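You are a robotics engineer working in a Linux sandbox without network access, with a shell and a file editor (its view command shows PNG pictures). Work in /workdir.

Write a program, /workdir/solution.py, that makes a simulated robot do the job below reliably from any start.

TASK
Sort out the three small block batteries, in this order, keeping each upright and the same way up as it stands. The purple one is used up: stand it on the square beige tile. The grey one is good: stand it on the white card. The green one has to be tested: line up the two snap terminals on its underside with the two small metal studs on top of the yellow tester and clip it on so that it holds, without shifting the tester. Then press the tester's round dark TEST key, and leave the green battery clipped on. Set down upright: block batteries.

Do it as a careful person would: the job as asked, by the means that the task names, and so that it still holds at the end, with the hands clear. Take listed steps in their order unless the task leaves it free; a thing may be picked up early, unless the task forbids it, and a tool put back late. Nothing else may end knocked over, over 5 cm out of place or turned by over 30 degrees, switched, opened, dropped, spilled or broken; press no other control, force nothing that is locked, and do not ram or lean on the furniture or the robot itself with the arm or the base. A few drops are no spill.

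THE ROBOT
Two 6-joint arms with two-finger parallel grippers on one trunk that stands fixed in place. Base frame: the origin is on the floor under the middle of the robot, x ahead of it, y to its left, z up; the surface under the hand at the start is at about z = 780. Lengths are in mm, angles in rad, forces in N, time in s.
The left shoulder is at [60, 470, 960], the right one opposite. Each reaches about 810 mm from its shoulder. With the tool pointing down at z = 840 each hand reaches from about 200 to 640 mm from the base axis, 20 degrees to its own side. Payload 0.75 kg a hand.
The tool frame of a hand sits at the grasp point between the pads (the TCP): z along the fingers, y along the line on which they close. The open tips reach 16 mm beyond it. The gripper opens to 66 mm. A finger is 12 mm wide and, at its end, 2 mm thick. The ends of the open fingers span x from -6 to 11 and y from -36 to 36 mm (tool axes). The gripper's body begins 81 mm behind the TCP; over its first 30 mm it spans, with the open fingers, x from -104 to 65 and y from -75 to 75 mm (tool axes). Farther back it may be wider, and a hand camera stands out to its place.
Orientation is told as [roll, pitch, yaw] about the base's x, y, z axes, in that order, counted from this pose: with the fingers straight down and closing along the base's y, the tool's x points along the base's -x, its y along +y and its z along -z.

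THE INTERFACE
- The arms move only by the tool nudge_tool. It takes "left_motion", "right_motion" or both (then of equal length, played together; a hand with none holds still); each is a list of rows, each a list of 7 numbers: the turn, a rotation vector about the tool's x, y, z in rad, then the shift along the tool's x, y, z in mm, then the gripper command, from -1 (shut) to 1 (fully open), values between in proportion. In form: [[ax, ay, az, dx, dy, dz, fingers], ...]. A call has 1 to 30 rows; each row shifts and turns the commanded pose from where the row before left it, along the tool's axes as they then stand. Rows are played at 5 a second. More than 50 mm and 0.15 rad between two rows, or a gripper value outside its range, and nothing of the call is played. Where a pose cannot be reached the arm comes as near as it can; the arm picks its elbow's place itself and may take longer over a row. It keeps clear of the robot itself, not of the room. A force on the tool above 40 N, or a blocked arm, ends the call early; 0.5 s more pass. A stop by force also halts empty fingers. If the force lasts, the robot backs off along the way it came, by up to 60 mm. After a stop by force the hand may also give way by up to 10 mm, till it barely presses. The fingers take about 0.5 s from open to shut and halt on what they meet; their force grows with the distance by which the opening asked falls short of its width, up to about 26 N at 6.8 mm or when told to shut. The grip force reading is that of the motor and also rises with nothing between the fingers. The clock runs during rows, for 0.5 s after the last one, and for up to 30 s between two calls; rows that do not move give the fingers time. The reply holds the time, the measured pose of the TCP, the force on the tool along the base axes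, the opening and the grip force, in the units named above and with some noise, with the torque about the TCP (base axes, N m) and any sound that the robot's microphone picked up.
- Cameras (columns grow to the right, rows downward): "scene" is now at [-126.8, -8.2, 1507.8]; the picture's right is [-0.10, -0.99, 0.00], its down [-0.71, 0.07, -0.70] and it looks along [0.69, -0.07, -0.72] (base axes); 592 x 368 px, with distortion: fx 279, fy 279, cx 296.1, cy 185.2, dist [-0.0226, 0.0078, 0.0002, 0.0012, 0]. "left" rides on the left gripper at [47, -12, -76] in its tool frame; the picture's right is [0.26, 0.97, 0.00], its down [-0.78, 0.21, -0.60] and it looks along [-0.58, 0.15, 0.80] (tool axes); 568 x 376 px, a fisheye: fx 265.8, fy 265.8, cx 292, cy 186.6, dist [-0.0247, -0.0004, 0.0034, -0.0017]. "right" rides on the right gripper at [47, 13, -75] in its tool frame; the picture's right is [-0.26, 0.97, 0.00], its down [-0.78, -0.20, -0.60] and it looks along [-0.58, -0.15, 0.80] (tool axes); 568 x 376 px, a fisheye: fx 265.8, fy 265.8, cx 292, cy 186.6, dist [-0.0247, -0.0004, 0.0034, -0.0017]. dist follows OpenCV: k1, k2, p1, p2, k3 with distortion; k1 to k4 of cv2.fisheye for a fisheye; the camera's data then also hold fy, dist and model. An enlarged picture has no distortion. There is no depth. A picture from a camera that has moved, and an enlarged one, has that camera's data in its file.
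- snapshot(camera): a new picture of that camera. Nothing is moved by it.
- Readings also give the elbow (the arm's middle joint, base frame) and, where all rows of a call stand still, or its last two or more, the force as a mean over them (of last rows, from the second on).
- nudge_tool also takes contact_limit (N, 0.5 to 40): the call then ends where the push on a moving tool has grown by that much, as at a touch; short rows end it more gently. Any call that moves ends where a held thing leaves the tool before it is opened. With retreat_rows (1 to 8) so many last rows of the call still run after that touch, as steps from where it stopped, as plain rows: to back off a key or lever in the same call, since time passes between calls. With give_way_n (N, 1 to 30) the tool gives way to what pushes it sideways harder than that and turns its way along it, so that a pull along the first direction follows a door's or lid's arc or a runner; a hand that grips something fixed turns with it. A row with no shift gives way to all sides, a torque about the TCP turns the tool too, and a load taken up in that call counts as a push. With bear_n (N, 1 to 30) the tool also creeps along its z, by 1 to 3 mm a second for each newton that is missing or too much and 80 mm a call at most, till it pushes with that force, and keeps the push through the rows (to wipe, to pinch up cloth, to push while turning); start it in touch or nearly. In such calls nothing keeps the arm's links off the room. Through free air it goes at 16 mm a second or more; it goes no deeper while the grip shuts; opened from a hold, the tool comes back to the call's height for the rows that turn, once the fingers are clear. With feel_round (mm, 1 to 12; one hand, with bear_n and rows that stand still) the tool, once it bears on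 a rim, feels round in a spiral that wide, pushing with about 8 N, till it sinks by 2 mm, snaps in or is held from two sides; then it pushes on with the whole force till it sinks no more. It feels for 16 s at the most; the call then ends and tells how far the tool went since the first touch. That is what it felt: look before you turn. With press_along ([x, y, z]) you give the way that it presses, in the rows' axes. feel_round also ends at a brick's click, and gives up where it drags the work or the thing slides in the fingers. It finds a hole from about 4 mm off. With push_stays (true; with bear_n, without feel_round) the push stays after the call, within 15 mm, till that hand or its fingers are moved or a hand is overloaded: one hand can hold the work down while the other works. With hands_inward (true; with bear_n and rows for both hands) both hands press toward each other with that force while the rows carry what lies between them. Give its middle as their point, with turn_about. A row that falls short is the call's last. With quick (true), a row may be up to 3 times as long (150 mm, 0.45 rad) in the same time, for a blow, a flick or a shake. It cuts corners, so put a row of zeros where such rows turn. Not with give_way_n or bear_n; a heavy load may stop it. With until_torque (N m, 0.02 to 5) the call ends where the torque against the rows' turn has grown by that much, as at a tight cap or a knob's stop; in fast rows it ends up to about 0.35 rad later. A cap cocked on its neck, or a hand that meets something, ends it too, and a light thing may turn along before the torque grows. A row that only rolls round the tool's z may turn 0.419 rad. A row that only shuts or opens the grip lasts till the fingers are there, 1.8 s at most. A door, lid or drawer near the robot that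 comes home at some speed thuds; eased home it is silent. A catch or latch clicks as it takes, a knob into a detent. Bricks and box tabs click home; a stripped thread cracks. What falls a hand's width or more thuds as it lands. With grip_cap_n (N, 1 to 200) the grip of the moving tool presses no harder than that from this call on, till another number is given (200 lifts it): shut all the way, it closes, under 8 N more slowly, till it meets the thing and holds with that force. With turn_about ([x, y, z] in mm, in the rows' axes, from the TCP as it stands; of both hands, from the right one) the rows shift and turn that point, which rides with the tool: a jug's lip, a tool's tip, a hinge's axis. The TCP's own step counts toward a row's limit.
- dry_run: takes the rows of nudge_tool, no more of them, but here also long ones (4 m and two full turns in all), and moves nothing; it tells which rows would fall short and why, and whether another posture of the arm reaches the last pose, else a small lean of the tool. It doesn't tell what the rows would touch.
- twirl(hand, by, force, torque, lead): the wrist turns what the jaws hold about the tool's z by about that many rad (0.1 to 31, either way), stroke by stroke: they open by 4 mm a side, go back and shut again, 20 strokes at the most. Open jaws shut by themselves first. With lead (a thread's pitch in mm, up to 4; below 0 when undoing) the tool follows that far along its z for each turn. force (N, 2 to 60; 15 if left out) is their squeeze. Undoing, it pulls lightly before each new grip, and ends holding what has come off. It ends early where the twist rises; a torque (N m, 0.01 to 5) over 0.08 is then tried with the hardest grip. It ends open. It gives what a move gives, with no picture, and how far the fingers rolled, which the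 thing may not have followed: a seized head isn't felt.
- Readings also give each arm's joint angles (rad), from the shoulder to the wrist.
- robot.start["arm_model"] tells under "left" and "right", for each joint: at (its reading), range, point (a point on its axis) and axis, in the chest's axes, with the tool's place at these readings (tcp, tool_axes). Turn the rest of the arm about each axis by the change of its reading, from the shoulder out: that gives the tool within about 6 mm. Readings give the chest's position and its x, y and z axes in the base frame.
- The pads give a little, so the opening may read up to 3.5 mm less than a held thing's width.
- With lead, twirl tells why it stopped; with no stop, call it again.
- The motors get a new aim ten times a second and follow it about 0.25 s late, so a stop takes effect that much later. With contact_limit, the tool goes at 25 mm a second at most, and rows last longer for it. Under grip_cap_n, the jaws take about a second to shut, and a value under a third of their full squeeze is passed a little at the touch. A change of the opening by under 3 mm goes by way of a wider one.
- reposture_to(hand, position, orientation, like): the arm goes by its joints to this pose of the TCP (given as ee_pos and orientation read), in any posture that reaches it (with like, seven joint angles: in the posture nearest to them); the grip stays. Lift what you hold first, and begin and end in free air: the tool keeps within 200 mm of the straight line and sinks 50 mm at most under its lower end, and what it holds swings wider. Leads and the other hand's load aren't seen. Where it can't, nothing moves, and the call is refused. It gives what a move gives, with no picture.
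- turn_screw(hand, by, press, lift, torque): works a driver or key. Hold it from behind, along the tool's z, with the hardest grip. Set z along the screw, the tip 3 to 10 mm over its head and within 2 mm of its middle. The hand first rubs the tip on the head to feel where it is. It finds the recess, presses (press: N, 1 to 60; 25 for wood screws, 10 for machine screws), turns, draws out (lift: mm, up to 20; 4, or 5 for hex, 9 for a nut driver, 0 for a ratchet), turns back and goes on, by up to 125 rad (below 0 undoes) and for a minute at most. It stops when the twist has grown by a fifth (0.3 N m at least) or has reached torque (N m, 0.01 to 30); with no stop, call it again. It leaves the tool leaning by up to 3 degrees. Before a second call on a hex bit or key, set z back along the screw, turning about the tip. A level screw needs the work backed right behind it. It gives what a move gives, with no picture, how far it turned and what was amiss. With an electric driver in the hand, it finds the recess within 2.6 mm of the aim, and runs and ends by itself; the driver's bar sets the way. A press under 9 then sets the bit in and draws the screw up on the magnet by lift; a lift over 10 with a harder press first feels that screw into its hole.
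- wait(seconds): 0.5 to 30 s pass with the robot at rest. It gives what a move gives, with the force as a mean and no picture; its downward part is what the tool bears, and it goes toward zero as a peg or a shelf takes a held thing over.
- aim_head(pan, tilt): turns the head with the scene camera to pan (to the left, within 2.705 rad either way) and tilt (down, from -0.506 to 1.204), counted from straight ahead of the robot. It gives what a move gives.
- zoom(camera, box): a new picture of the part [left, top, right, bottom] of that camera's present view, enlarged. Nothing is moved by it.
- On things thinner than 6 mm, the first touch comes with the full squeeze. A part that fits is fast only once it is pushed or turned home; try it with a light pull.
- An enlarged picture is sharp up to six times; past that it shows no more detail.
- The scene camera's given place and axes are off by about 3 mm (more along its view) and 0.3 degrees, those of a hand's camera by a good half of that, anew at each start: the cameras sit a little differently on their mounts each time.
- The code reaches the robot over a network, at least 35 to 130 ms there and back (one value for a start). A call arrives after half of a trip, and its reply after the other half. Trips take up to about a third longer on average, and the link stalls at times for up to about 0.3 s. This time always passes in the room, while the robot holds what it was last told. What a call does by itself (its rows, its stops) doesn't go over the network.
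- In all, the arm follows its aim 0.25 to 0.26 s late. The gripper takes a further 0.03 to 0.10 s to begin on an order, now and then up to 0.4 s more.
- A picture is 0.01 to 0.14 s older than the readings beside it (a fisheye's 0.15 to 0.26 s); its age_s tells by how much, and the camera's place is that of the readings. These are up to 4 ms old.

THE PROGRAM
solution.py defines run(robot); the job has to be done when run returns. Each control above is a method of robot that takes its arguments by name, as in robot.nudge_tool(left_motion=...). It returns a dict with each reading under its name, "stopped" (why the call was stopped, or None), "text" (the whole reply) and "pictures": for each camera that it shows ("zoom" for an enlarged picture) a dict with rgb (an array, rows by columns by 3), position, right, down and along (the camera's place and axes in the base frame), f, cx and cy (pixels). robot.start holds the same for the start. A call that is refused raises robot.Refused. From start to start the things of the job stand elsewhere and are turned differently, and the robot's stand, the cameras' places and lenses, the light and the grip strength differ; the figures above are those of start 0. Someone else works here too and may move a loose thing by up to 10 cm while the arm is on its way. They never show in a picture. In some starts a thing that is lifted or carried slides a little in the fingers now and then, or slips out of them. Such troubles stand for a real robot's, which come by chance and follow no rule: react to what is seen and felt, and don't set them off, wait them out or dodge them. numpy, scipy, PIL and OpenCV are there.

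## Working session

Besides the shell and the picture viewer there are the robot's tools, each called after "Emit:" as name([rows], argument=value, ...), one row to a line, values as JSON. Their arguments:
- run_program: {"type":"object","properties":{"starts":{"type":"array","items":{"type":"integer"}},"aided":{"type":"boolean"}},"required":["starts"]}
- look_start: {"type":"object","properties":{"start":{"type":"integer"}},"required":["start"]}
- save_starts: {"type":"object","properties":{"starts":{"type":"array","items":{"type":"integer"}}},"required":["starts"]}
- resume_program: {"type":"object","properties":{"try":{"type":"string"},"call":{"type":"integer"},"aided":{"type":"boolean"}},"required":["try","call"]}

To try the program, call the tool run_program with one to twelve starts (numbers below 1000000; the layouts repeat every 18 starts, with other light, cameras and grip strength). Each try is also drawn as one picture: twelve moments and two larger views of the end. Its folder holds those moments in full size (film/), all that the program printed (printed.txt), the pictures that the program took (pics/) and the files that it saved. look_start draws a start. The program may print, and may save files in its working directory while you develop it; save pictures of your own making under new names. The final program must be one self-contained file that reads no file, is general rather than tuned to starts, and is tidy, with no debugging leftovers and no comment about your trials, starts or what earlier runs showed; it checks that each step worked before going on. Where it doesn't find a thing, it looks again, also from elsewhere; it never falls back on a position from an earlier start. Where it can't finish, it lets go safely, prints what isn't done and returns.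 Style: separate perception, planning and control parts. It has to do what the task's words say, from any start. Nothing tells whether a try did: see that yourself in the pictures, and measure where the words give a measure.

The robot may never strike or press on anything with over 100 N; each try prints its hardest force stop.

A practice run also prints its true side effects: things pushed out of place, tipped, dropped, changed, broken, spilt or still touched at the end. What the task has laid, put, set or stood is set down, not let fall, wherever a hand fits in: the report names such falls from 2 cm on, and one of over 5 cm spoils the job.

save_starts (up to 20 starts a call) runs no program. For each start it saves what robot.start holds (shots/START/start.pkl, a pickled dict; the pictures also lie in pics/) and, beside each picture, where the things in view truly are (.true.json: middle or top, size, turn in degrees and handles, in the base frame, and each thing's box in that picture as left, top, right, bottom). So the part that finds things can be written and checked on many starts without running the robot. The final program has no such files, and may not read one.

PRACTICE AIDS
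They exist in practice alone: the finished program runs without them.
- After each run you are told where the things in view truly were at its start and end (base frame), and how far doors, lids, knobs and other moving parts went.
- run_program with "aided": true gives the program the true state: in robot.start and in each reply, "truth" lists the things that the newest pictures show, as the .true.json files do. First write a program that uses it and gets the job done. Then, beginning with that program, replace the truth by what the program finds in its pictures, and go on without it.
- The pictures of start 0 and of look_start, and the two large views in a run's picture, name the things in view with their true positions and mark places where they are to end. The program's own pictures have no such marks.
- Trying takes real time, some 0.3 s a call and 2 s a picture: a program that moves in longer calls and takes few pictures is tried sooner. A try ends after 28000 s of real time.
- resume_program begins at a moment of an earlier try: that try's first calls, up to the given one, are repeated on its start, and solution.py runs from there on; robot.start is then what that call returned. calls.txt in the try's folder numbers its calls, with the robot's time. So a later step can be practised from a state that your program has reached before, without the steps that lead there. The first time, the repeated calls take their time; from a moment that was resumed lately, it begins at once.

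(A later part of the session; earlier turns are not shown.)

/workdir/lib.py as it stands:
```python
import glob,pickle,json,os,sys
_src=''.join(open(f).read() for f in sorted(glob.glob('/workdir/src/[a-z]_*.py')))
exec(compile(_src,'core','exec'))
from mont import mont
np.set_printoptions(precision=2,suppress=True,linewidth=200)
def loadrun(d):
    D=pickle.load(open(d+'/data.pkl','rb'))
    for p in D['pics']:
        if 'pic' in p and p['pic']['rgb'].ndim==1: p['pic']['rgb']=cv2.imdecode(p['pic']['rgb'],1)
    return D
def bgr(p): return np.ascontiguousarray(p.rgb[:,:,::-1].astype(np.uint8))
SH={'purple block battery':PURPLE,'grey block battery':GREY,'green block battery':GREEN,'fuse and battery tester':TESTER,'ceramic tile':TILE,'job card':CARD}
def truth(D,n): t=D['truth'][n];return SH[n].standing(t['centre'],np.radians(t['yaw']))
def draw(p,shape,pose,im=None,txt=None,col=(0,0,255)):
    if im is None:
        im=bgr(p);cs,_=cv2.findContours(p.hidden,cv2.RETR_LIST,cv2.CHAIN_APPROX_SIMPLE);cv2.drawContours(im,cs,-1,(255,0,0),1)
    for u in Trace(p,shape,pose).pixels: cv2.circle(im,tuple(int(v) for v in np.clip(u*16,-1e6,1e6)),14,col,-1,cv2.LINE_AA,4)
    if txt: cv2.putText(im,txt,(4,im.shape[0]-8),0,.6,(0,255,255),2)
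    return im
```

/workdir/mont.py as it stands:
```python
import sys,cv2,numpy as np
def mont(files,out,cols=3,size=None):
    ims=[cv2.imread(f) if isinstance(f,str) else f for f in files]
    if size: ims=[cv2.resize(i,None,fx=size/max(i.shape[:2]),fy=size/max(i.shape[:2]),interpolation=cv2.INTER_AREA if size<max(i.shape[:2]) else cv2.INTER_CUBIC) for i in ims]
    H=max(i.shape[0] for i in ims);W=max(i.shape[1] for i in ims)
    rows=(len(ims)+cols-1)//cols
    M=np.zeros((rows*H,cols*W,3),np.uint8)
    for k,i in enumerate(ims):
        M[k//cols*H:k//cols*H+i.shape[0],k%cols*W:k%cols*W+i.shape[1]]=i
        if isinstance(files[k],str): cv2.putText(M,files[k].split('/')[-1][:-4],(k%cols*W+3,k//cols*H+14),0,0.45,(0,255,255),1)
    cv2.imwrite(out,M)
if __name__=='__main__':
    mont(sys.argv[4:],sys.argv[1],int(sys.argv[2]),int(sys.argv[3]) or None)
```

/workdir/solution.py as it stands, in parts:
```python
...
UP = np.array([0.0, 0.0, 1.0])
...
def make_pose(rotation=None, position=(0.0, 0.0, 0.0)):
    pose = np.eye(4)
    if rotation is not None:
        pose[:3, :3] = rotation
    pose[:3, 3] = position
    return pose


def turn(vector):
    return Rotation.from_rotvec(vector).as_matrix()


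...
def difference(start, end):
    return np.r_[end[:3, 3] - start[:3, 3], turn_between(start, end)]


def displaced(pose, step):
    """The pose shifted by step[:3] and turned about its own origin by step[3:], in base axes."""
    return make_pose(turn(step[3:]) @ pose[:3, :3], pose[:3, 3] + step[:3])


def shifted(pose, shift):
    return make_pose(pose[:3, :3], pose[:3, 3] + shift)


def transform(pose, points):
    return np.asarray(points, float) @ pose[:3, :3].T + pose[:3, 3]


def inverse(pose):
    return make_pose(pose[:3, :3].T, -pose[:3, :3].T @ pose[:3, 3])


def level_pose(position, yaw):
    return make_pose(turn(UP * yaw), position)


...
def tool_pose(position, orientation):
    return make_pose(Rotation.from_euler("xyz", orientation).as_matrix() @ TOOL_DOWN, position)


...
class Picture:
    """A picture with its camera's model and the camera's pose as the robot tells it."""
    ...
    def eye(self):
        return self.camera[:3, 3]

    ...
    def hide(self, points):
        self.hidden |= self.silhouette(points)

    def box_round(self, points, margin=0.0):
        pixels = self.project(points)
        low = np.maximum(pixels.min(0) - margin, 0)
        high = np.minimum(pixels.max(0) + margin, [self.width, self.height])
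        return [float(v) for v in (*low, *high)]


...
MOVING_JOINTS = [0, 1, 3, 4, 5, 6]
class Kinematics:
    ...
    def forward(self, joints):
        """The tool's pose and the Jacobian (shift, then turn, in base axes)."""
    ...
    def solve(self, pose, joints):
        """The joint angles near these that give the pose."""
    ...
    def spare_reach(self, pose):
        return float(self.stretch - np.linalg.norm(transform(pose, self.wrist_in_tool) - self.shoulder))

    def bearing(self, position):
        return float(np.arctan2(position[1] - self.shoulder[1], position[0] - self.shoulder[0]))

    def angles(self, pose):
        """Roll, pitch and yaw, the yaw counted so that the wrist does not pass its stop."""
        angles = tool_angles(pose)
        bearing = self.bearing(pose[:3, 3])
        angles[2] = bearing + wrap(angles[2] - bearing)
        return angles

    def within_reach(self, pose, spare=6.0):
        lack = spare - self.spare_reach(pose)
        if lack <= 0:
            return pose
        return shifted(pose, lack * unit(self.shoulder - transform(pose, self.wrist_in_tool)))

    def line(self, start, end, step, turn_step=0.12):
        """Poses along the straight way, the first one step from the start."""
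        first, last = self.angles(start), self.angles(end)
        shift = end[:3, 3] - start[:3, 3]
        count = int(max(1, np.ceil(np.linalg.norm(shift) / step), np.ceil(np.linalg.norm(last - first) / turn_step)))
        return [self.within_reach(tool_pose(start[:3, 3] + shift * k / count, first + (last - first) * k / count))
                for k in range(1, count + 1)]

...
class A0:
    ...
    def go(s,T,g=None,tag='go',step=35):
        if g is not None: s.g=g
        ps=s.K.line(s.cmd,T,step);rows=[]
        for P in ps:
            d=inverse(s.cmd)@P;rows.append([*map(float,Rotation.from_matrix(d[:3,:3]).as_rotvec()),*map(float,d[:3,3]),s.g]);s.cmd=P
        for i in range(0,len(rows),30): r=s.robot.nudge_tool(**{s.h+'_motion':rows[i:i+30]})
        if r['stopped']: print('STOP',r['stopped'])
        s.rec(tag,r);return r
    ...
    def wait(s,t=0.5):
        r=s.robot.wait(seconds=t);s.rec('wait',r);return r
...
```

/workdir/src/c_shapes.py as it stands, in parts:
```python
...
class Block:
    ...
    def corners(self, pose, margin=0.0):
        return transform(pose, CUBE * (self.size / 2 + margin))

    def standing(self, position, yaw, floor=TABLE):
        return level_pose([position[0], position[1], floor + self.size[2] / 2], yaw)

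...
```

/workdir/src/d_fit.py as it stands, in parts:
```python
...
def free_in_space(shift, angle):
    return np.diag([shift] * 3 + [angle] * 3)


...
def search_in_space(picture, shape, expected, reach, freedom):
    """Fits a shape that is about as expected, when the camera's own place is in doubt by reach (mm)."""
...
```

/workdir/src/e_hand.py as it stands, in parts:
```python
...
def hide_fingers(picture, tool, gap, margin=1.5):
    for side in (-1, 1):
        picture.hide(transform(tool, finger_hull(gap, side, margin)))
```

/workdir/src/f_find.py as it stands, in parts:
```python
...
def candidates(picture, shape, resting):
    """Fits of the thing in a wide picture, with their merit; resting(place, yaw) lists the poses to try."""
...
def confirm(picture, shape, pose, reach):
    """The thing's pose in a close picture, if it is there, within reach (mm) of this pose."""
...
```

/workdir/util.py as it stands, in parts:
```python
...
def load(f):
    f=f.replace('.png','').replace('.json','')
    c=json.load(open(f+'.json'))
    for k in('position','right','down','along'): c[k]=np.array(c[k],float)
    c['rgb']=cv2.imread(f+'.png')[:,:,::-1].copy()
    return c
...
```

```bash
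cd /workdir && cat > src/g_eyes.py <<'E'

# ======================================================================================
# Perception: looking through the robot's cameras
# ======================================================================================


class Eyes:
    """Takes pictures and turns them into poses. The scene camera's frame counts as the true one."""

    HEAD = {"pan": -0.12, "tilt": 0.92}
    SURVEY_ROWS = (230.0, -70.0, -370.0)

    def __init__(self, robot):
        self.robot = robot
        self.scene = None

    def _snapshot(self, camera):
        return Picture(self.robot.snapshot(camera=camera)["pictures"][camera])

    def _zoom(self, camera, whole, points):
        return Picture(self.robot.zoom(camera=camera, box=whole.box_round(points))["pictures"]["zoom"])

    def face_table(self, pan=0.0, tilt=0.0):
        self.robot.aim_head(pan=self.HEAD["pan"] + pan, tilt=self.HEAD["tilt"] + tilt)
        self.scene = self._snapshot("scene")

    def close_up(self, shape, pose, reach=15.0):
        """The thing's pose by the scene camera, if it is within reach (mm) of this one."""
        room = [shape.size.max() / 2 + reach + 8] * 2 + [shape.size[2] / 2]
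        fit = confirm(self._zoom("scene", self.scene, pose[:3, 3] + CUBE * room), shape, pose, reach)
        return fit and fit.pose

    def survey(self, shapes):
        """The poses of those of these things that stand in view."""
        pictures = [self._zoom("scene", self.scene, np.array([415.0, y, TABLE + 23]) + CUBE * [185, 170, 23])
                    for y in self.SURVEY_ROWS]
        found = {}
        for shape in shapes:
            tried = [entry for picture in pictures
                     for entry in candidates(picture, shape, lambda place, yaw: [shape.standing(place, yaw)])]
            for _, fit in sorted(tried, key=lambda entry: -entry[0])[:3]:
                pose = self.close_up(shape, fit.pose)
                if pose is not None:
                    found[shape] = pose
                    break
        return found

    def hand_picture(self, arm, points):
        """An enlarged picture from the hand's camera round these points, which are in the frame of the readings."""
        picture = self._zoom(arm.side, self._snapshot(arm.side), points)
        hide_fingers(picture, arm.reading, arm.gap)
        return picture

    def from_hand(self, arm, shape, pose, reach, held=None):
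        """The thing's pose in the tool's frame, if the hand's camera sees it about where it should be."""
        expected = arm.reading @ inverse(arm.pose) @ pose
        picture = self.hand_picture(arm, shape.corners(expected, 0.7 * reach if shape in BATTERIES else 0.0))
        if held is not None:
            picture.hide(GREEN.corners(arm.reading @ held, 1.5))
        fit = search_in_space(picture, shape, expected, reach, free_in_space(12.0, 0.08))
        LOG("from_hand", picture=picture, shape=shape, fit=fit, expected=expected)
        return inverse(arm.reading) @ fit.pose if fit.support > 0.7 and fit.in_view > 0.3 else None

    def in_hand(self, arm, shape, held):
        """The pose of a held battery in the tool's frame, if it is still about there."""
        expected = arm.reading @ held
        picture = self.hand_picture(arm, shape.corners(expected, 8.0))
        tool = arm.reading[:3, :3]
        freedom = np.kron(np.eye(2), tool) @ np.diag([4.0, 1.0, 4.0, 0.02, 0.15, 0.02])
        fit = search_in_space(picture, shape, expected, 8.0, freedom)
        LOG("in_hand", picture=picture, shape=shape, fit=fit, expected=expected)
        return inverse(arm.reading) @ fit.pose if fit.support > 0.7 and fit.in_view > 0.3 else None

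E
cat > src/l_plan.py <<'E'

# ======================================================================================
# Planning: grasps and room for the hand
# ======================================================================================

GRASP_HEIGHT = 13.0             # of the TCP over a battery's middle
HOVER = 50.0
LEANS = np.radians([0, 10, 18, 26, 34])


@dataclass
class Grasp:
    held: np.ndarray            # the battery's pose in the tool's frame
    width: float
    gap: float                  # the opening with which the fingers go round it
    goal: np.ndarray            # the battery's pose when set down


def finger_points(gap):
    """Points, in tool axes, on the surface of both fingers as far back as the gripper's body."""
    depths, halves, thicknesses = np.array(FINGER_SECTIONS[::-1]).T
    return np.array([[x * np.interp(z, depths, halves), side * (gap / 2 + y * np.interp(z, depths, thicknesses)), z]
                     for z in np.arange(TIP, depths[0], -6.0) for x in (-1, 0, 1) for y in (0, 1) for side in (-1, 1)])


def distance_to(shape, pose, points):
    outside = np.abs(transform(inverse(pose), points)) - shape.size / 2
    return float((np.linalg.norm(np.maximum(outside, 0), axis=1) + np.minimum(outside.max(1), 0)).min())


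def clearance(points, others):
    return min((distance_to(shape, pose, points) for shape, pose in others.items()), default=np.inf)


def hold_of(heading, lean):
    """The pose in the tool's frame of an upright battery; heading counts from the battery's own x."""
    return inverse(tool_pose(UP * GRASP_HEIGHT, [0.0, -lean, heading]))


def posture_cost(kin, tool):
    """How ill a tool pose suits the arm, there and with the hand raised."""
    spare = min(kin.spare_reach(tool), kin.spare_reach(shifted(tool, UP * HOVER)))
    twist = abs(kin.angles(tool)[2] - kin.bearing(tool[:3, 3]))
    return 1e3 * (spare < 10) + 0.004 * max(55 - spare, 0) ** 2 + twist ** 2 + 1e3 * (twist > 2.6)


def room_cost(tool, gap, others):
    room = clearance(transform(tool, finger_points(gap)), others)
    return 0.08 * max(16 - room, 0) ** 2


def plan_grasp(kin, pose, goals, others):
    """The best way to take a standing battery to one of these goal poses."""
    options = []
    for quarter in range(4):
        width = BATTERY_SIZE[1 - quarter % 2]
        for lean in LEANS:
            held = hold_of(quarter * np.pi / 2, lean)
            pick = pose @ inverse(held)
            gap = min((width + spare for spare in (24.0, 18.0, 13.0)),
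                      key=lambda gap: room_cost(pick, gap, others) - 0.25 * gap)
            cost = posture_cost(kin, pick) + room_cost(pick, gap, others) + 0.25 * (width - gap) + 4 * lean
            cost += 1.0 * (width > BATTERY_SIZE[0])
            for goal in goals:
                place = goal @ inverse(held)
                twist = abs(kin.angles(place)[2] - kin.angles(pick)[2])
                total = cost + posture_cost(kin, place) + room_cost(place, width + 14, others) + 0.3 * twist
                options.append((total, Grasp(held, width, gap, goal)))
    return min(options, key=lambda option: option[0])[1]


def goals_on(plate, pose):
    top = pose[2, 3] + plate.size[2] / 2
    return [PURPLE.standing(pose[:3, 3], yaw, top) for yaw in np.radians(np.arange(0, 360, 20))]


def goals_on_tester(pose):
    return [pose @ level_pose(SOCKET + UP * BATTERY_SIZE[2] / 2, yaw) for yaw in (0.0, np.pi)]

E
cat > src/p_arm.py <<'E'

# ======================================================================================
# Control: one arm
# ======================================================================================

FRICTION = np.array([2.7, 18.5, 5.4, 1.8, 3.0, 3.4]) * 1e-3      # how far each joint trails its aim, in rad
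STIFFNESS = np.array([150.0, 200.0, 230.0, 40.0, 40.0, 10.0]) * 1e3    # N mm per rad
SLACK = 8e-4


class Trouble(Exception):
    """A step did not work out."""


class Arm:
    """Moves a soft arm accurately. reading is the tool's pose as the motors tell it, pose the true one."""

    def __init__(self, robot, side):
        start = robot.start
        self.robot, self.side = robot, side
        self.kin = Kinematics(start["arm_model"][side],
                              make_pose(np.array(start["chest axes"]).T, start["chest position"]))
        self.joints = np.array(start[f"{side}_joint angles"])[MOVING_JOINTS]
        self.error = np.zeros(6)
        self.opening = FULL_GAP
        self._take(start)
        self._forget_aim()

    def _take(self, reply):
        self.reply = reply
        self.reading = tool_pose(reply[f"{self.side}_ee_pos"], reply[f"{self.side}_orientation"])
        self.joints = self.kin.solve(self.reading, self.joints)
        self.gap = reply[f"{self.side}_finger_gap"]
        self.force = np.array(reply[f"{self.side}_contact_force"])

    def _forget_aim(self):
        self.aim, self.ways = self.joints.copy(), np.zeros(6)

    def _error_axes(self, pose):
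        return np.kron(np.eye(2), turn(UP * self.kin.bearing(pose[:3, 3])))

    @property
    def pose(self):
        return displaced(self.reading, self._error_axes(self.reading) @ self.error)

    def reading_for(self, pose):
        return displaced(pose, -self._error_axes(pose) @ self.error)

    def locate(self, pose):
        """Takes this as the tool's true pose from now on."""
        self.error = self._error_axes(self.reading).T @ difference(self.reading, pose)

    def _send(self, aims, rest=1, **options):
        """Plays joint aims as rows."""
        fingers = float(np.clip(2 * self.opening / FULL_GAP - 1, -1, 1))
        poses = [self.kin.forward(aim)[0] for aim in (self.aim, *aims)]
        rows = []
        for before, after in zip(poses, poses[1:]):
            step = inverse(before) @ after
            spin = Rotation.from_matrix(step[:3, :3]).as_rotvec()
            rows.append([*map(float, spin), *map(float, step[:3, 3]), fingers])
        rows += [[0.0] * 6 + [fingers]] * rest
        self.aim = aims[-1] if aims else self.aim
        for first in range(0, len(rows), 30):
            self._take(self.robot.nudge_tool(**{f"{self.side}_motion": rows[first:first + 30]}, **options))
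            LOG("send", arm=self)
            if self.reply["stopped"]:
                self._forget_aim()
                raise Trouble(f"the {self.side} arm was stopped: {self.reply['stopped']}")

    def _follow(self, readings, rest=1):
        """Takes the reading through these poses, leading each joint by its friction the way it is to go."""
        sag = self.aim - self.joints - self.ways * FRICTION
        wanted, reached, aims = self.joints, self.joints, []
        for reading in readings:
            wanted = self.kin.solve(reading, wanted)
            change = wanted - reached
            moves = (change * self.ways > 0) | (np.abs(change) > SLACK)
            self.ways = np.where(moves, np.sign(change), self.ways)
            reached = np.where(moves, wanted, reached)
            aims.append(reached + sag + self.ways * FRICTION)
        self._send(aims, rest)

    def move(self, pose, step=24.0, tolerance=3.0):
        """Goes straight to a true pose, and corrects till it is within tolerance (mm)."""
        target = self.kin.within_reach(self.reading_for(pose))
        for _ in range(4):
            self._follow(self.kin.line(self.reading, target, step))
            miss = difference(self.reading, target)
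            LOG("miss", miss=miss)
            if np.linalg.norm(miss * [1, 1, 1, 60, 60, 60]) < tolerance:
                break

    def rest(self, seconds=0.5):
        self._take(self.robot.wait(seconds=seconds))

    def open_to(self, gap):
        self.opening = gap
        self._send([], rest=3)

E
cat > src/dev_log.py <<'E'

import pickle, traceback
_LOG=[]
def LOG(tag,**kw):
    if 'arm' in kw:
        a=kw.pop('arm');kw.update(side=a.side,aim=a.aim.copy(),joints=a.joints.copy(),reading=a.reading.copy(),pose=a.pose,ways=a.ways.copy(),gap=a.gap,force=a.force,
            torque=a.reply[a.side+'_ft_torque'],t=a.reply['time_s'],text=a.reply['text'],stopped=a.reply['stopped'],truth=a.reply.get('truth'))
    if 'picture' in kw:
        p=kw['picture'];d=dict(p.__dict__);d['rgb']=cv2.imencode('.png',p.rgb.astype(np.uint8))[1];d['hidden']=cv2.imencode('.png',p.hidden)[1];kw['picture']=d
    if 'shape' in kw: kw['shape']=kw['shape'].name
    if 'fit' in kw: kw['fit']=kw['fit'] and dict(kw['fit'].__dict__)
    _LOG.append(dict(tag=tag,call=_N[0],**kw))
_N=[0]
class _Proxy:
    def __init__(s,r): s._r=r;s.start=r.start;s.Refused=r.Refused
    def __getattr__(s,n):
        f=getattr(s._r,n)
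        def g(**kw):
            _N[0]+=1;r=f(**kw)
            extra=[l for l in r['text'].split('\n') if not l.startswith(('time_s','left_','right_','chest','head pan')) and l.strip()] if n not in('zoom','snapshot') else []
            _LOG.append(dict(tag='call',call=_N[0],name=n,t=r.get('time_s'),extra=extra,truth=r.get('truth'),kw=kw))
            if extra: print('  [%d %s] %s'%(_N[0],n,' | '.join(extra)[:300]))
            return r
        return g
np.set_printoptions(precision=1,suppress=True,linewidth=200)
_run=run
def run(robot):
    try: _run(_Proxy(robot))
    except Exception: traceback.print_exc()
    finally: pickle.dump(dict(log=_LOG,model=robot.start['arm_model'],truth=robot.start.get('truth')),open('data.pkl','wb'))
E
cat > src/dev_exp1.py <<'E'

def park(arm):
    sg=1 if arm.side=='left' else -1
    if arm.pose[2,3]<930: arm.move(shifted(arm.pose,UP*(940-arm.pose[2,3])),tolerance=20)
    arm.move(tool_pose([330,600*sg,1000],[0,0,0]),tolerance=20)
def look(eyes,arm,shape,pose,reach=22,held=None):
    arm.rest();seen=eyes.from_hand(arm,shape,pose,reach,held)
    if seen is None: raise Trouble('not seen '+shape.name)
    arm.locate(pose@inverse(seen));print('look',shape.name,arm.error*[1,1,1,57,57,57]);return seen
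def pick(eyes,arm,shape,world,goals):
    pose=world[shape];others={s:p for s,p in world.items() if s is not shape}
    g=plan_grasp(arm.kin,pose,goals,others);tool=pose@inverse(g.held)
    print('grasp',shape.name,np.degrees(arm.kin.angles(tool)),np.degrees(arm.kin.angles(g.goal@inverse(g.held))),g.width,g.gap,arm.kin.spare_reach(tool),arm.kin.spare_reach(g.goal@inverse(g.held)))
    arm.opening=g.gap
    arm.move(shifted(tool,UP*90),tolerance=20);arm.move(shifted(tool,UP*HOVER))
    look(eyes,arm,shape,pose)
    arm.move(shifted(tool,UP*34),tolerance=1.5);look(eyes,arm,shape,pose,8)
    arm.move(tool,step=10,tolerance=1.5);seen=look(eyes,arm,shape,pose,8)
    print(' off',difference(tool,arm.pose)*[1,1,1,57,57,57])
    arm.open_to(0);print(' gap',arm.gap,arm.reply[arm.side+'_gripper_force'])
    held=eyes.in_hand(arm,shape,seen);print(' held',difference(g.held,held)*[1,1,1,57,57,57])
    return g,held
def run(robot):
    eyes=Eyes(robot);L,R=Arm(robot,'left'),Arm(robot,'right');park(L);park(R);eyes.face_table()
    world=eyes.survey(THINGS);print({s.name:p[:2,3] for s,p in world.items()})
    for shape,plate,arm in((PURPLE,TILE,L),(GREY,CARD,R)):
        g,held=pick(eyes,arm,shape,world,goals_on(plate,world[plate]))
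        arm.move(shifted(world[shape],UP*25)@inverse(held),step=10)
        arm.rest();h2=eyes.in_hand(arm,shape,held);print(' slid',difference(held,h2)*[1,1,1,57,57,57],arm.gap)
        arm.move(shifted(g.goal,UP*18)@inverse(held))
        arm.rest();h2=eyes.in_hand(arm,shape,held);print(' slid',difference(held,h2)*[1,1,1,57,57,57],arm.gap);held=h2
        look(eyes,arm,plate,world[plate],held=held)
        for k in range(12,-9,-2):
            t=arm.reading_for(shifted(g.goal,UP*k)@inverse(held));arm._follow([t]);print('  ',k,difference(t,arm.reading)[:3],arm.force)
            if arm.reading[2,3]-t[2,3]>2.5 and k<8: break
        arm.open_to(g.width+20);arm.move(shifted(arm.pose,UP*60),step=12,tolerance=20);world[shape]=g.goal
        if arm is L: park(L)
    arm=R;shape=GREEN
    g,held=pick(eyes,arm,GREEN,world,goals_on_tester(world[TESTER]))
    arm.move(shifted(world[shape],UP*45)@inverse(held),step=10)
    arm.move(shifted(g.goal,UP*19)@inverse(held))
    for k in(10,6,4):
        arm.rest();h2=eyes.in_hand(arm,shape,held);print(' slid',difference(held,h2)*[1,1,1,57,57,57],arm.gap);held=h2
        look(eyes,arm,TESTER,world[TESTER],held=held)
        print(' rel',difference(g.goal,arm.pose@held)*[1,1,1,57,57,57])
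        arm.move(shifted(g.goal,UP*k)@inverse(held),tolerance=1)
    for k in np.arange(3,-9,-1.5):
        t=arm.reading_for(shifted(g.goal,UP*k)@inverse(held));arm._follow([t]);print('  ',k,difference(t,arm.reading)[:3],arm.force)
        if arm.reading[2,3]-t[2,3]>2.0: break
    for F in(3,3,3,3,3):
        J=arm.kin.forward(arm.joints)[1];arm._send([arm.aim+J[:3].T@(-UP*F)/STIFFNESS],rest=2)
        print('  push',difference(g.goal,arm.pose@held)*[1,1,1,57,57,57],arm.force)
    h2=eyes.in_hand(arm,shape,held);print(' slid',difference(held,h2)*[1,1,1,57,57,57],arm.gap);held=h2
    look(eyes,arm,TESTER,world[TESTER],held=held)
    print(' rel',difference(g.goal,arm.pose@held)*[1,1,1,57,57,57])
    J=arm.kin.forward(arm.joints)[1];arm._send([arm.aim+J[:3].T@(UP*15)/STIFFNESS],rest=2)
    arm.open_to(g.width+20);arm.move(shifted(arm.pose,UP*60),step=12,tolerance=20);park(arm)
    eyes.close_up(TESTER,world[TESTER])
E
cat > build.sh <<'E'
#!/bin/bash
cd /workdir; cat src/[a-z]_*.py $(for x in "$@"; do echo src/dev_$x.py; done) > solution.py; python3 -m py_compile solution.py
E
chmod +x build.sh; ./build.sh exp1 log
```

```text
(no output)
```

Emit:
run_program(starts=[0], aided=true)

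```text
start 0: the program ran to its end; ended at 36 s after 37 calls; force stops 0; side effects: block is still touched; picture: runs/007_start0/film.png
truly, at the start (base frame, mm): purple block battery middle [443.0, 288.0, 803.0], turned -97.0 degrees; ceramic tile middle [310.0, 207.0, 784.0], turned 115.0 degrees; grey block battery middle [432.0, -216.0, 803.0], turned -76.0 degrees; job card middle [356.0, -297.0, 780.0], turned 100.0 degrees; fuse and battery tester middle [435.0, -1.0, 795.0], turned 72.0 degrees; test key middle [421.0, 27.0, 806.0], slid to -0.0 (shut 0.0, open 2.0); green block battery middle [460.0, -160.0, 803.0], turned 180.0 degrees; spare 2 A fuse middle [560.0, -155.0, 783.0], turned 144.0 degrees; sleeved earth link middle [601.0, 63.0, 783.0], turned -161.0 degrees; spare 5 A fuse middle [600.0, -155.0, 783.0], turned -160.0 degrees; spare heat sink middle [580.0, 260.0, 791.0], turned -90.0 degrees; relay board middle [630.0, -240.0, 788.0], turned 166.0 degrees; tuner board middle [620.0, 146.0, 786.0], turned 180.0 degrees; thermal paste tin middle [565.0, 345.0, 789.0], turned 180.0 degrees; solder reel middle [694.0, 40.0, 813.0], turned 180.0 degrees; brass wool pot middle [710.0, -50.0, 800.0], turned 180.0 degrees
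truly, at the end (base frame, mm): purple block battery middle [309.0, 208.0, 831.0], turned -121.0 degrees; ceramic tile middle [310.0, 207.0, 784.0], turned 115.0 degrees; grey block battery middle [432.0, -216.0, 803.0], turned -76.0 degrees; job card middle [356.0, -297.0, 780.0], turned 100.0 degrees; fuse and battery tester middle [435.0, -1.0, 795.0], turned 72.0 degrees; test key middle [421.0, 27.0, 806.0], slid to -0.0 (shut 0.0, open 2.0); spare heat sink middle [580.0, 260.0, 791.0], turned -90.0 degrees; bass speaker box middle [610.0, -638.0, 814.0], turned 180.0 degrees; sleeved earth link middle [601.0, 63.0, 783.0], turned -161.0 degrees; tuner board middle [620.0, 146.0, 786.0], turned 180.0 degrees; bass speaker lead middle [558.0, -804.0, 806.0]; paste spreader middle [600.0, 430.0, 784.0], turned 156.0 degrees; speaker lead plug middle [554.0, -844.0, 810.0], turned 180.0 degrees; cord cover plate middle [672.0, -467.0, 818.0], turned 164.0 degrees; green block battery middle [460.0, -160.0, 803.0], turned 180.0 degrees; solder reel middle [694.0, 40.0, 813.0], turned 180.0 degrees
truly, parts that move: test key slides from 0 (shut) to 2 (open) mm: -0 at the start, -0 to -0 on the way, -0 at the end; board holder jaw slides from 0 (shut) to 22 (open) mm: -0 at the start, -0 to -0 on the way, -0 at the end
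  [1 nudge_tool] left joints allow a turn about the tool's z of: [2.443, -3.491]
  [2 nudge_tool] right joints allow a turn about the tool's z of: [3.491, -2.443]
{'purple battery': array([450.3, 292.8]), 'grey battery': array([ 438.3, -214.8]), 'green battery': array([ 466.6, -158.5]), 'tile': array([315.4, 210.6]), 'card': array([ 361. , -295.8]), 'tester': array([441.8,   1.1])}
grasp purple battery [ 0.   0.  -5.8] [  0.   0. -30.] 17.0 41.0 173.4996450223545 236.17858309096778
  [14 nudge_tool] left joints allow a turn about the tool's z of: [3.316, -2.618]
  [15 nudge_tool] left joints allow a turn about the tool's z of: [3.316, -2.618]
look purple battery [ 5.6  7.6 -1.5  3.5 -0.3 -0.9]
  [19 nudge_tool] left joints allow a turn about the tool's z of: [3.316, -2.793]
look purple battery [ 4.9  7.5 -2.1  3.4 -0.3 -1. ]
  [23 nudge_tool] left joints allow a turn about the tool's z of: [3.316, -2.793]
look purple battery [ 5.   6.9 -2.5  3.4 -0.3 -1. ]
 off [-0.  -1.1 -0.1 -0.2 -0.2  0.1]
  [27 nudge_tool] left joints allow a turn about the tool's z of: [3.316, -2.793]
 gap 16.0 26.0
 held [-1.3  0.3 -1.1  0.2  0.9 -0.1]
  [30 nudge_tool] left joints allow a turn about the tool's z of: [3.316, -2.618]
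 slid [ 0.2 -0.2  0.   0.1 -0.1 -0. ] 16.0
  [34 nudge_tool] left joints allow a turn about the tool's z of: [3.316, -2.793]
Traceback (most recent call last):
  File "solution.py", line 968, in run
    try: _run(_Proxy(robot))
         ~~~~^^^^^^^^^^^^^^^
  File "solution.py", line 913, in run
    arm.rest();h2=eyes.in_hand(arm,shape,held);print(' slid',difference(held,h2)*[1,1,1,57,57,57],arm.gap);held=h2
                                                             ~~~~~~~~~~^^^^^^^^^
  File "solution.py", line 39, in difference
    return np.r_[end[:3, 3] - start[:3, 3], turn_between(start, end)]
                 ~~~^^^^^^^
TypeError: 'NoneType' object is not subscriptable
```

```bash
cd /workdir && python3 - <<'E'
s=open('src/dev_log.py').read()
s=s.replace("and l.strip()]","and l.strip() and 'joints allow' not in l]")
open('src/dev_log.py','w').write(s)
s=open('lib.py').read()
s+='''
def LOG(*a,**k): pass
NM={s.name:s for s in THINGS}
def loadlog(d): return pickle.load(open(d+'/data.pkl','rb'))
def pic(e):
    p=Picture.__new__(Picture);p.__dict__.update(e['picture']);p.rgb=cv2.imdecode(p.rgb,1).astype(np.float32);p.hidden=cv2.imdecode(p.hidden,0);return p
D57=np.array([1,1,1,57.3,57.3,57.3])
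'''
open('lib.py','w').write(s)
E
cat > show.py <<'E'
from lib import *
d=sys.argv[1];a=int(sys.argv[2]) if len(sys.argv)>2 else 0;b=int(sys.argv[3]) if len(sys.argv)>3 else 9999
cols=int(sys.argv[4]) if len(sys.argv)>4 else 4;size=int(sys.argv[5]) if len(sys.argv)>5 else 380
ims=[]
for e in loadlog(d)['log']:
    if 'picture' in e and a<=e['call']<=b:
        p=pic(e);f=e.get('fit')
        ims.append(draw(p,NM[e['shape']],f['pose'],txt='%d %s %.2f %.2f %.2f'%(e['call'],e['tag'],f['support'],f['weakest'],f['in_view'])) if f else bgr(p))
print(len(ims));mont(ims[:cols*4],'pics/m.png',min(cols,len(ims)),size)
E
python3 show.py runs/007_start0 0 99 3 450
```

```text
6
```

View /workdir/pics/m.png

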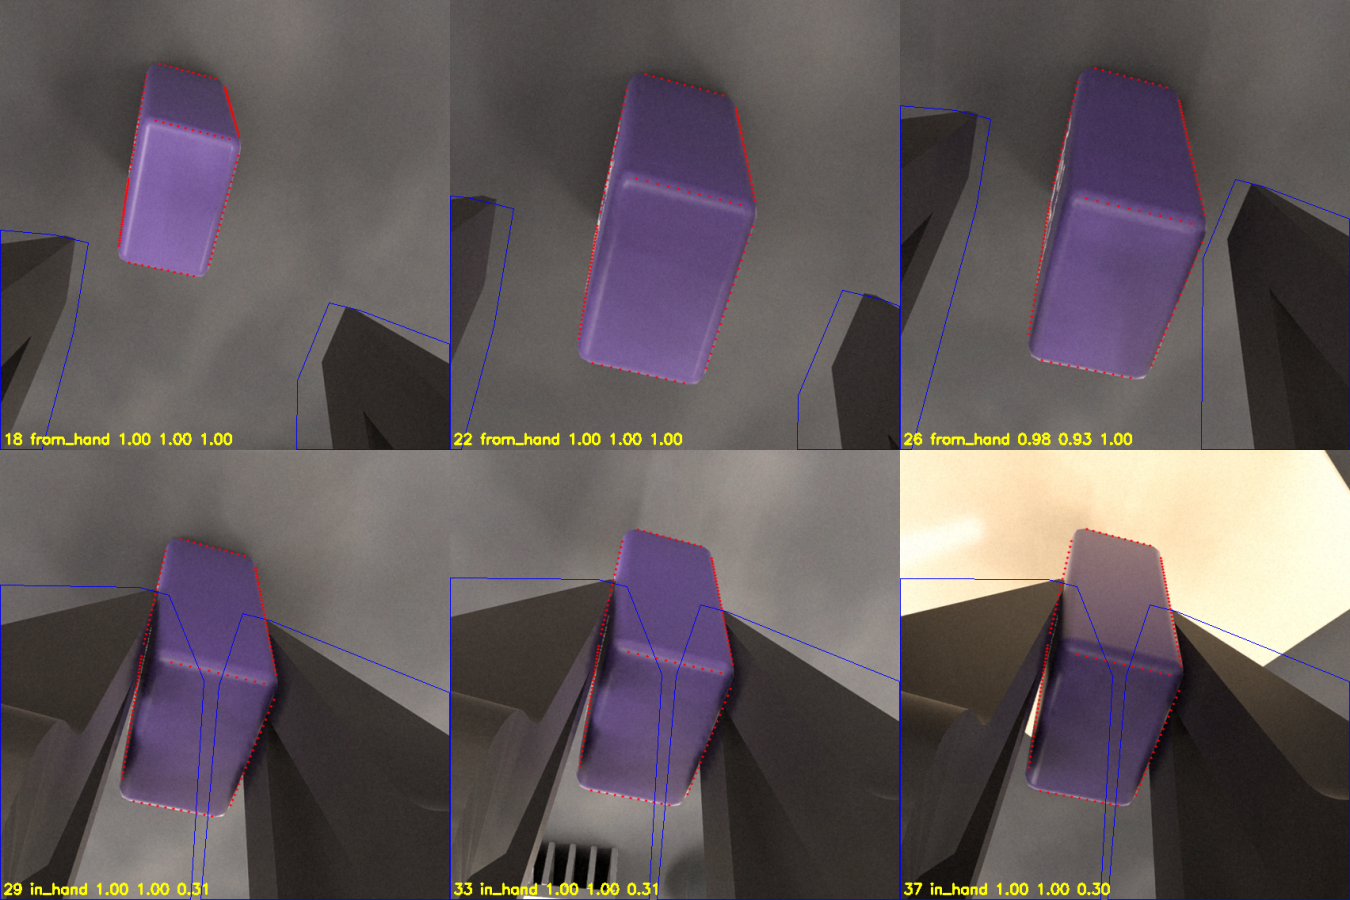

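```bash
cd /workdir && cat > src/e_hand.py <<'E'

# ======================================================================================
# The gripper's shape
# ======================================================================================

FULL_GAP = 66.0
TIP = 16.0
# Sections of a finger: z, half its width, and how far its two faces lie outside the pad's plane.
FINGER_SECTIONS = np.array([(-62.0, 24.0, 5.0, 23.0), (-45.0, 27.0, 4.0, 23.0), (-30.0, 21.0, 2.5, 20.0),
                            (TIP, 6.0, 0.0, 2.0)])


def finger_points(gap, side, margin=0.0, spacing=6.0):
    """Points, in tool axes, on one finger."""
    depths = np.arange(TIP, FINGER_SECTIONS[0, 0], -spacing)
    halves, inner, outer = (np.interp(depths, FINGER_SECTIONS[:, 0], column) for column in FINGER_SECTIONS.T[1:])
    return np.vstack([np.stack([x * (halves + margin), side * (gap / 2 + y), depths + margin], 1)
                      for x in (-1, 0, 1) for y in (inner, outer + margin)])


def hide_fingers(picture, tool, gap):
    for side in (-1, 1):
        picture.hide(transform(tool, finger_points(gap, side, margin=1.5)))

E
python3 - <<'E'
s=open('/workdir/src/l_plan.py').read()
a=s.index('def finger_points');b=s.index('def distance_to')
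s=s[:a]+s[b:]
s=s.replace("room = clearance(transform(tool, finger_points(gap)), others)","room = clearance(transform(tool, np.vstack([finger_points(gap, side) for side in (-1, 1)])), others)")
open('/workdir/src/l_plan.py','w').write(s)
E
./build.sh exp1 log
```

```text
(no output)
```

Emit:
run_program(starts=[0], aided=true)

```text
start 0: the program ran to its end; ended at 144 s after 157 calls; force stops 0; side effects: none; picture: runs/008_start0/film.png
truly, at the start (base frame, mm): purple block battery middle [443.0, 288.0, 803.0], turned -97.0 degrees; ceramic tile middle [310.0, 207.0, 784.0], turned 115.0 degrees; grey block battery middle [432.0, -216.0, 803.0], turned -76.0 degrees; job card middle [356.0, -297.0, 780.0], turned 100.0 degrees; fuse and battery tester middle [435.0, -1.0, 795.0], turned 72.0 degrees; test key middle [421.0, 27.0, 806.0], slid to -0.0 (shut 0.0, open 2.0); green block battery middle [460.0, -160.0, 803.0], turned 180.0 degrees; spare 2 A fuse middle [560.0, -155.0, 783.0], turned 144.0 degrees; sleeved earth link middle [601.0, 63.0, 783.0], turned -161.0 degrees; spare 5 A fuse middle [600.0, -155.0, 783.0], turned -160.0 degrees; spare heat sink middle [580.0, 260.0, 791.0], turned -90.0 degrees; relay board middle [630.0, -240.0, 788.0], turned 166.0 degrees; tuner board middle [620.0, 146.0, 786.0], turned 180.0 degrees; thermal paste tin middle [565.0, 345.0, 789.0], turned 180.0 degrees; solder reel middle [694.0, 40.0, 813.0], turned 180.0 degrees; brass wool pot middle [710.0, -50.0, 800.0], turned 180.0 degrees
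truly, at the end (base frame, mm): purple block battery middle [310.0, 206.0, 811.0], turned -121.0 degrees; ceramic tile middle [310.0, 207.0, 784.0], turned 115.0 degrees; grey block battery middle [356.0, -296.0, 804.0], turned -60.0 degrees; job card middle [356.0, -297.0, 780.0], turned 100.0 degrees; fuse and battery tester middle [433.0, -2.0, 795.0], turned 72.0 degrees; test key middle [418.0, 26.0, 806.0], slid to -0.0 (shut 0.0, open 2.0); bass speaker box middle [610.0, -638.0, 814.0], turned 180.0 degrees; button board middle [630.0, 630.0, 786.0], turned -163.0 degrees; paste spreader middle [600.0, 430.0, 784.0], turned 156.0 degrees; thermal paste tin middle [565.0, 345.0, 789.0], turned 180.0 degrees; cord cover plate middle [672.0, -467.0, 818.0], turned 164.0 degrees; ink pad middle [690.0, 730.0, 785.0], turned -167.0 degrees; flux brush middle [405.0, -990.0, 786.0], turned 180.0 degrees
truly, parts that move: test key slides from 0 (shut) to 2 (open) mm: -0 at the start, -0 to -0 on the way, -0 at the end; board holder jaw slides from 0 (shut) to 22 (open) mm: -0 at the start, -0 to -0 on the way, -0 at the end
.2 -0.3  0.1 -0.1]
 slid [-0.1  0.  -0.  -0.  -0.   0.1] 16.0
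 slid [ 0.  -0.1  0.  -0.   0.1  0.1] 16.0
look tile [ 2.2  7.3 -3.   3.1 -0.2 -2.1]
   12 [ 1.5 -0.9  1. ] [-7.2  7.4  2.5]
   10 [ 0.5 -0.  -0.4] [ 2.7 -2.   4.7]
   8 [-0.5  0.1  0.4] [ 3.  -0.8  6.2]
   6 [0.6 0.4 0.1] [-9.5  7.9  1.7]
   4 [-0.5  0.5 -0.6] [0.8 0.8 4.2]
   2 [-0.3  0.1  0. ] [-9.3  7.8  2.6]
   0 [ 0.6 -0.6  0.8] [ 0.2 -2.   5.6]
   -2 [ 0.7 -0.1  1.5] [ 4.9 -2.8 14. ]
   -4 [ 0.8 -0.6  3.4] [ 0.   3.4 18. ]
grasp grey battery [ 0.   0.  13.6] [ 0.  0. 30.] 17.0 41.0 145.79868333036302 252.96727479293503
look grey battery [ 7.5 -0.6  0.2 -3.3  0.2  1.1]
look grey battery [ 6.5 -0.2 -0.4 -3.3  0.2  1.2]
look grey battery [ 6.7 -0.  -0.5 -3.2  0.1  1.5]
 off [ 0.3  0.2 -1.6  0.1  0.2 -0. ]
 gap 16.0 26.4
 held [ 1.1 -2.  -3.   0.8 -1.7  0.1]
 slid [-0.4 -0.3  1.1 -0.2  0.3  0.2] 16.0
 slid [-0.6 -0.   0.9  0.   1.6  0.1] 16.0
look card [ 5.6 -0.  -1.2 -2.9  0.6  2. ]
   12 [0.2 1.2 2.4] [12.   5.3 -5.3]
   10 [-1.  -0.7 -1.8] [-0.6  0.7  5.3]
   8 [-0.2 -0.1  0.2] [-9.6 -6.2  0.5]
   6 [1.  0.3 0.2] [2.1 0.7 5.9]
   4 [-0.3 -0.6 -0.2] [2.  1.6 7. ]
   2 [ 0.1 -0.1  0.2] [1.3 1.2 6.4]
   0 [-0.3 -0.2 -0.4] [-10.4  -5.2   5.9]
   -2 [ 0.4 -0.2  1.7] [-11.5  -4.8   7.1]
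   -4 [1.  0.5 3.3] [-3.8 -4.2 19.9]
grasp green battery [  0.  -18.   -0.3] [  0.  -18.   71.9] 26.0 50.0 138.34342362108356 61.22094582763327
look green battery [ 9.8  1.6  1.5 -2.9 -0.   1.1]
look green battery [ 9.6  1.9  1.2 -2.7 -0.   1.3]
look green battery [ 9.6  2.4  0.8 -2.6 -0.   1.4]
 off [ 0.3  0.5 -0.2  0.3  0.   0.1]
 gap 25.0 26.3
 held [ 0.  -2.3 -1.3  0.7 -0.7  0.1]
 slid [-1.4  0.3  1.7 -0.2  2.   0.1] 25.0
look tester [ 5.6  0.4 -4.3 -3.1  0.9  0.9]
 rel [-0.5 -2.6 12.9 -2.9  1.1 -0.3]
 slid [ 0.4  0.1 -0.5 -0.5 -0.5 -0.1] 25.0
look tester [ 5.5  1.2 -4.6 -2.9  1.   1.1]
 rel [-1.6  0.5 10.9  0.8  0.3  0.1]
 slid [-0.5 -0.2  0.9  0.1  1.6  0. ] 25.0
look tester [ 5.8  1.1 -4.5 -2.9  0.9  1.1]
 rel [-0.   0.7  4.5 -1.8  0.5  0. ]
   3.0 [2.  0.8 2. ] [-2.5 -2.8  1.3]
  push [ 0.4  1.   1.6 -0.3 -0.3 -0.3] [-11.8 -11.2   0.9]
  push [-0.7 -0.2 -1.8 -0.5 -0.1 -0.2] [2.6 1.4 4.7]
  [144 nudge_tool] heard: snap
  push [-0.5 -0.2 -1.8 -0.5 -0.1 -0.2] [-9.2 -5.3  5.5]
  push [-0.4 -0.2 -1.8 -0.5 -0.1 -0.1] [-7.7 -6.5  7.9]
  push [-0.5 -0.2 -2.  -0.5 -0.1 -0.1] [ 2.4  4.3 14.5]
 slid [-0.2 -0.2  0.4  0.2  0.4  0.1] 25.0
look tester [ 6.4  1.6 -4.  -2.9  0.8  1.1]
 rel [-0.2  0.8 -1.7 -0.9 -0.  -0.2]
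```

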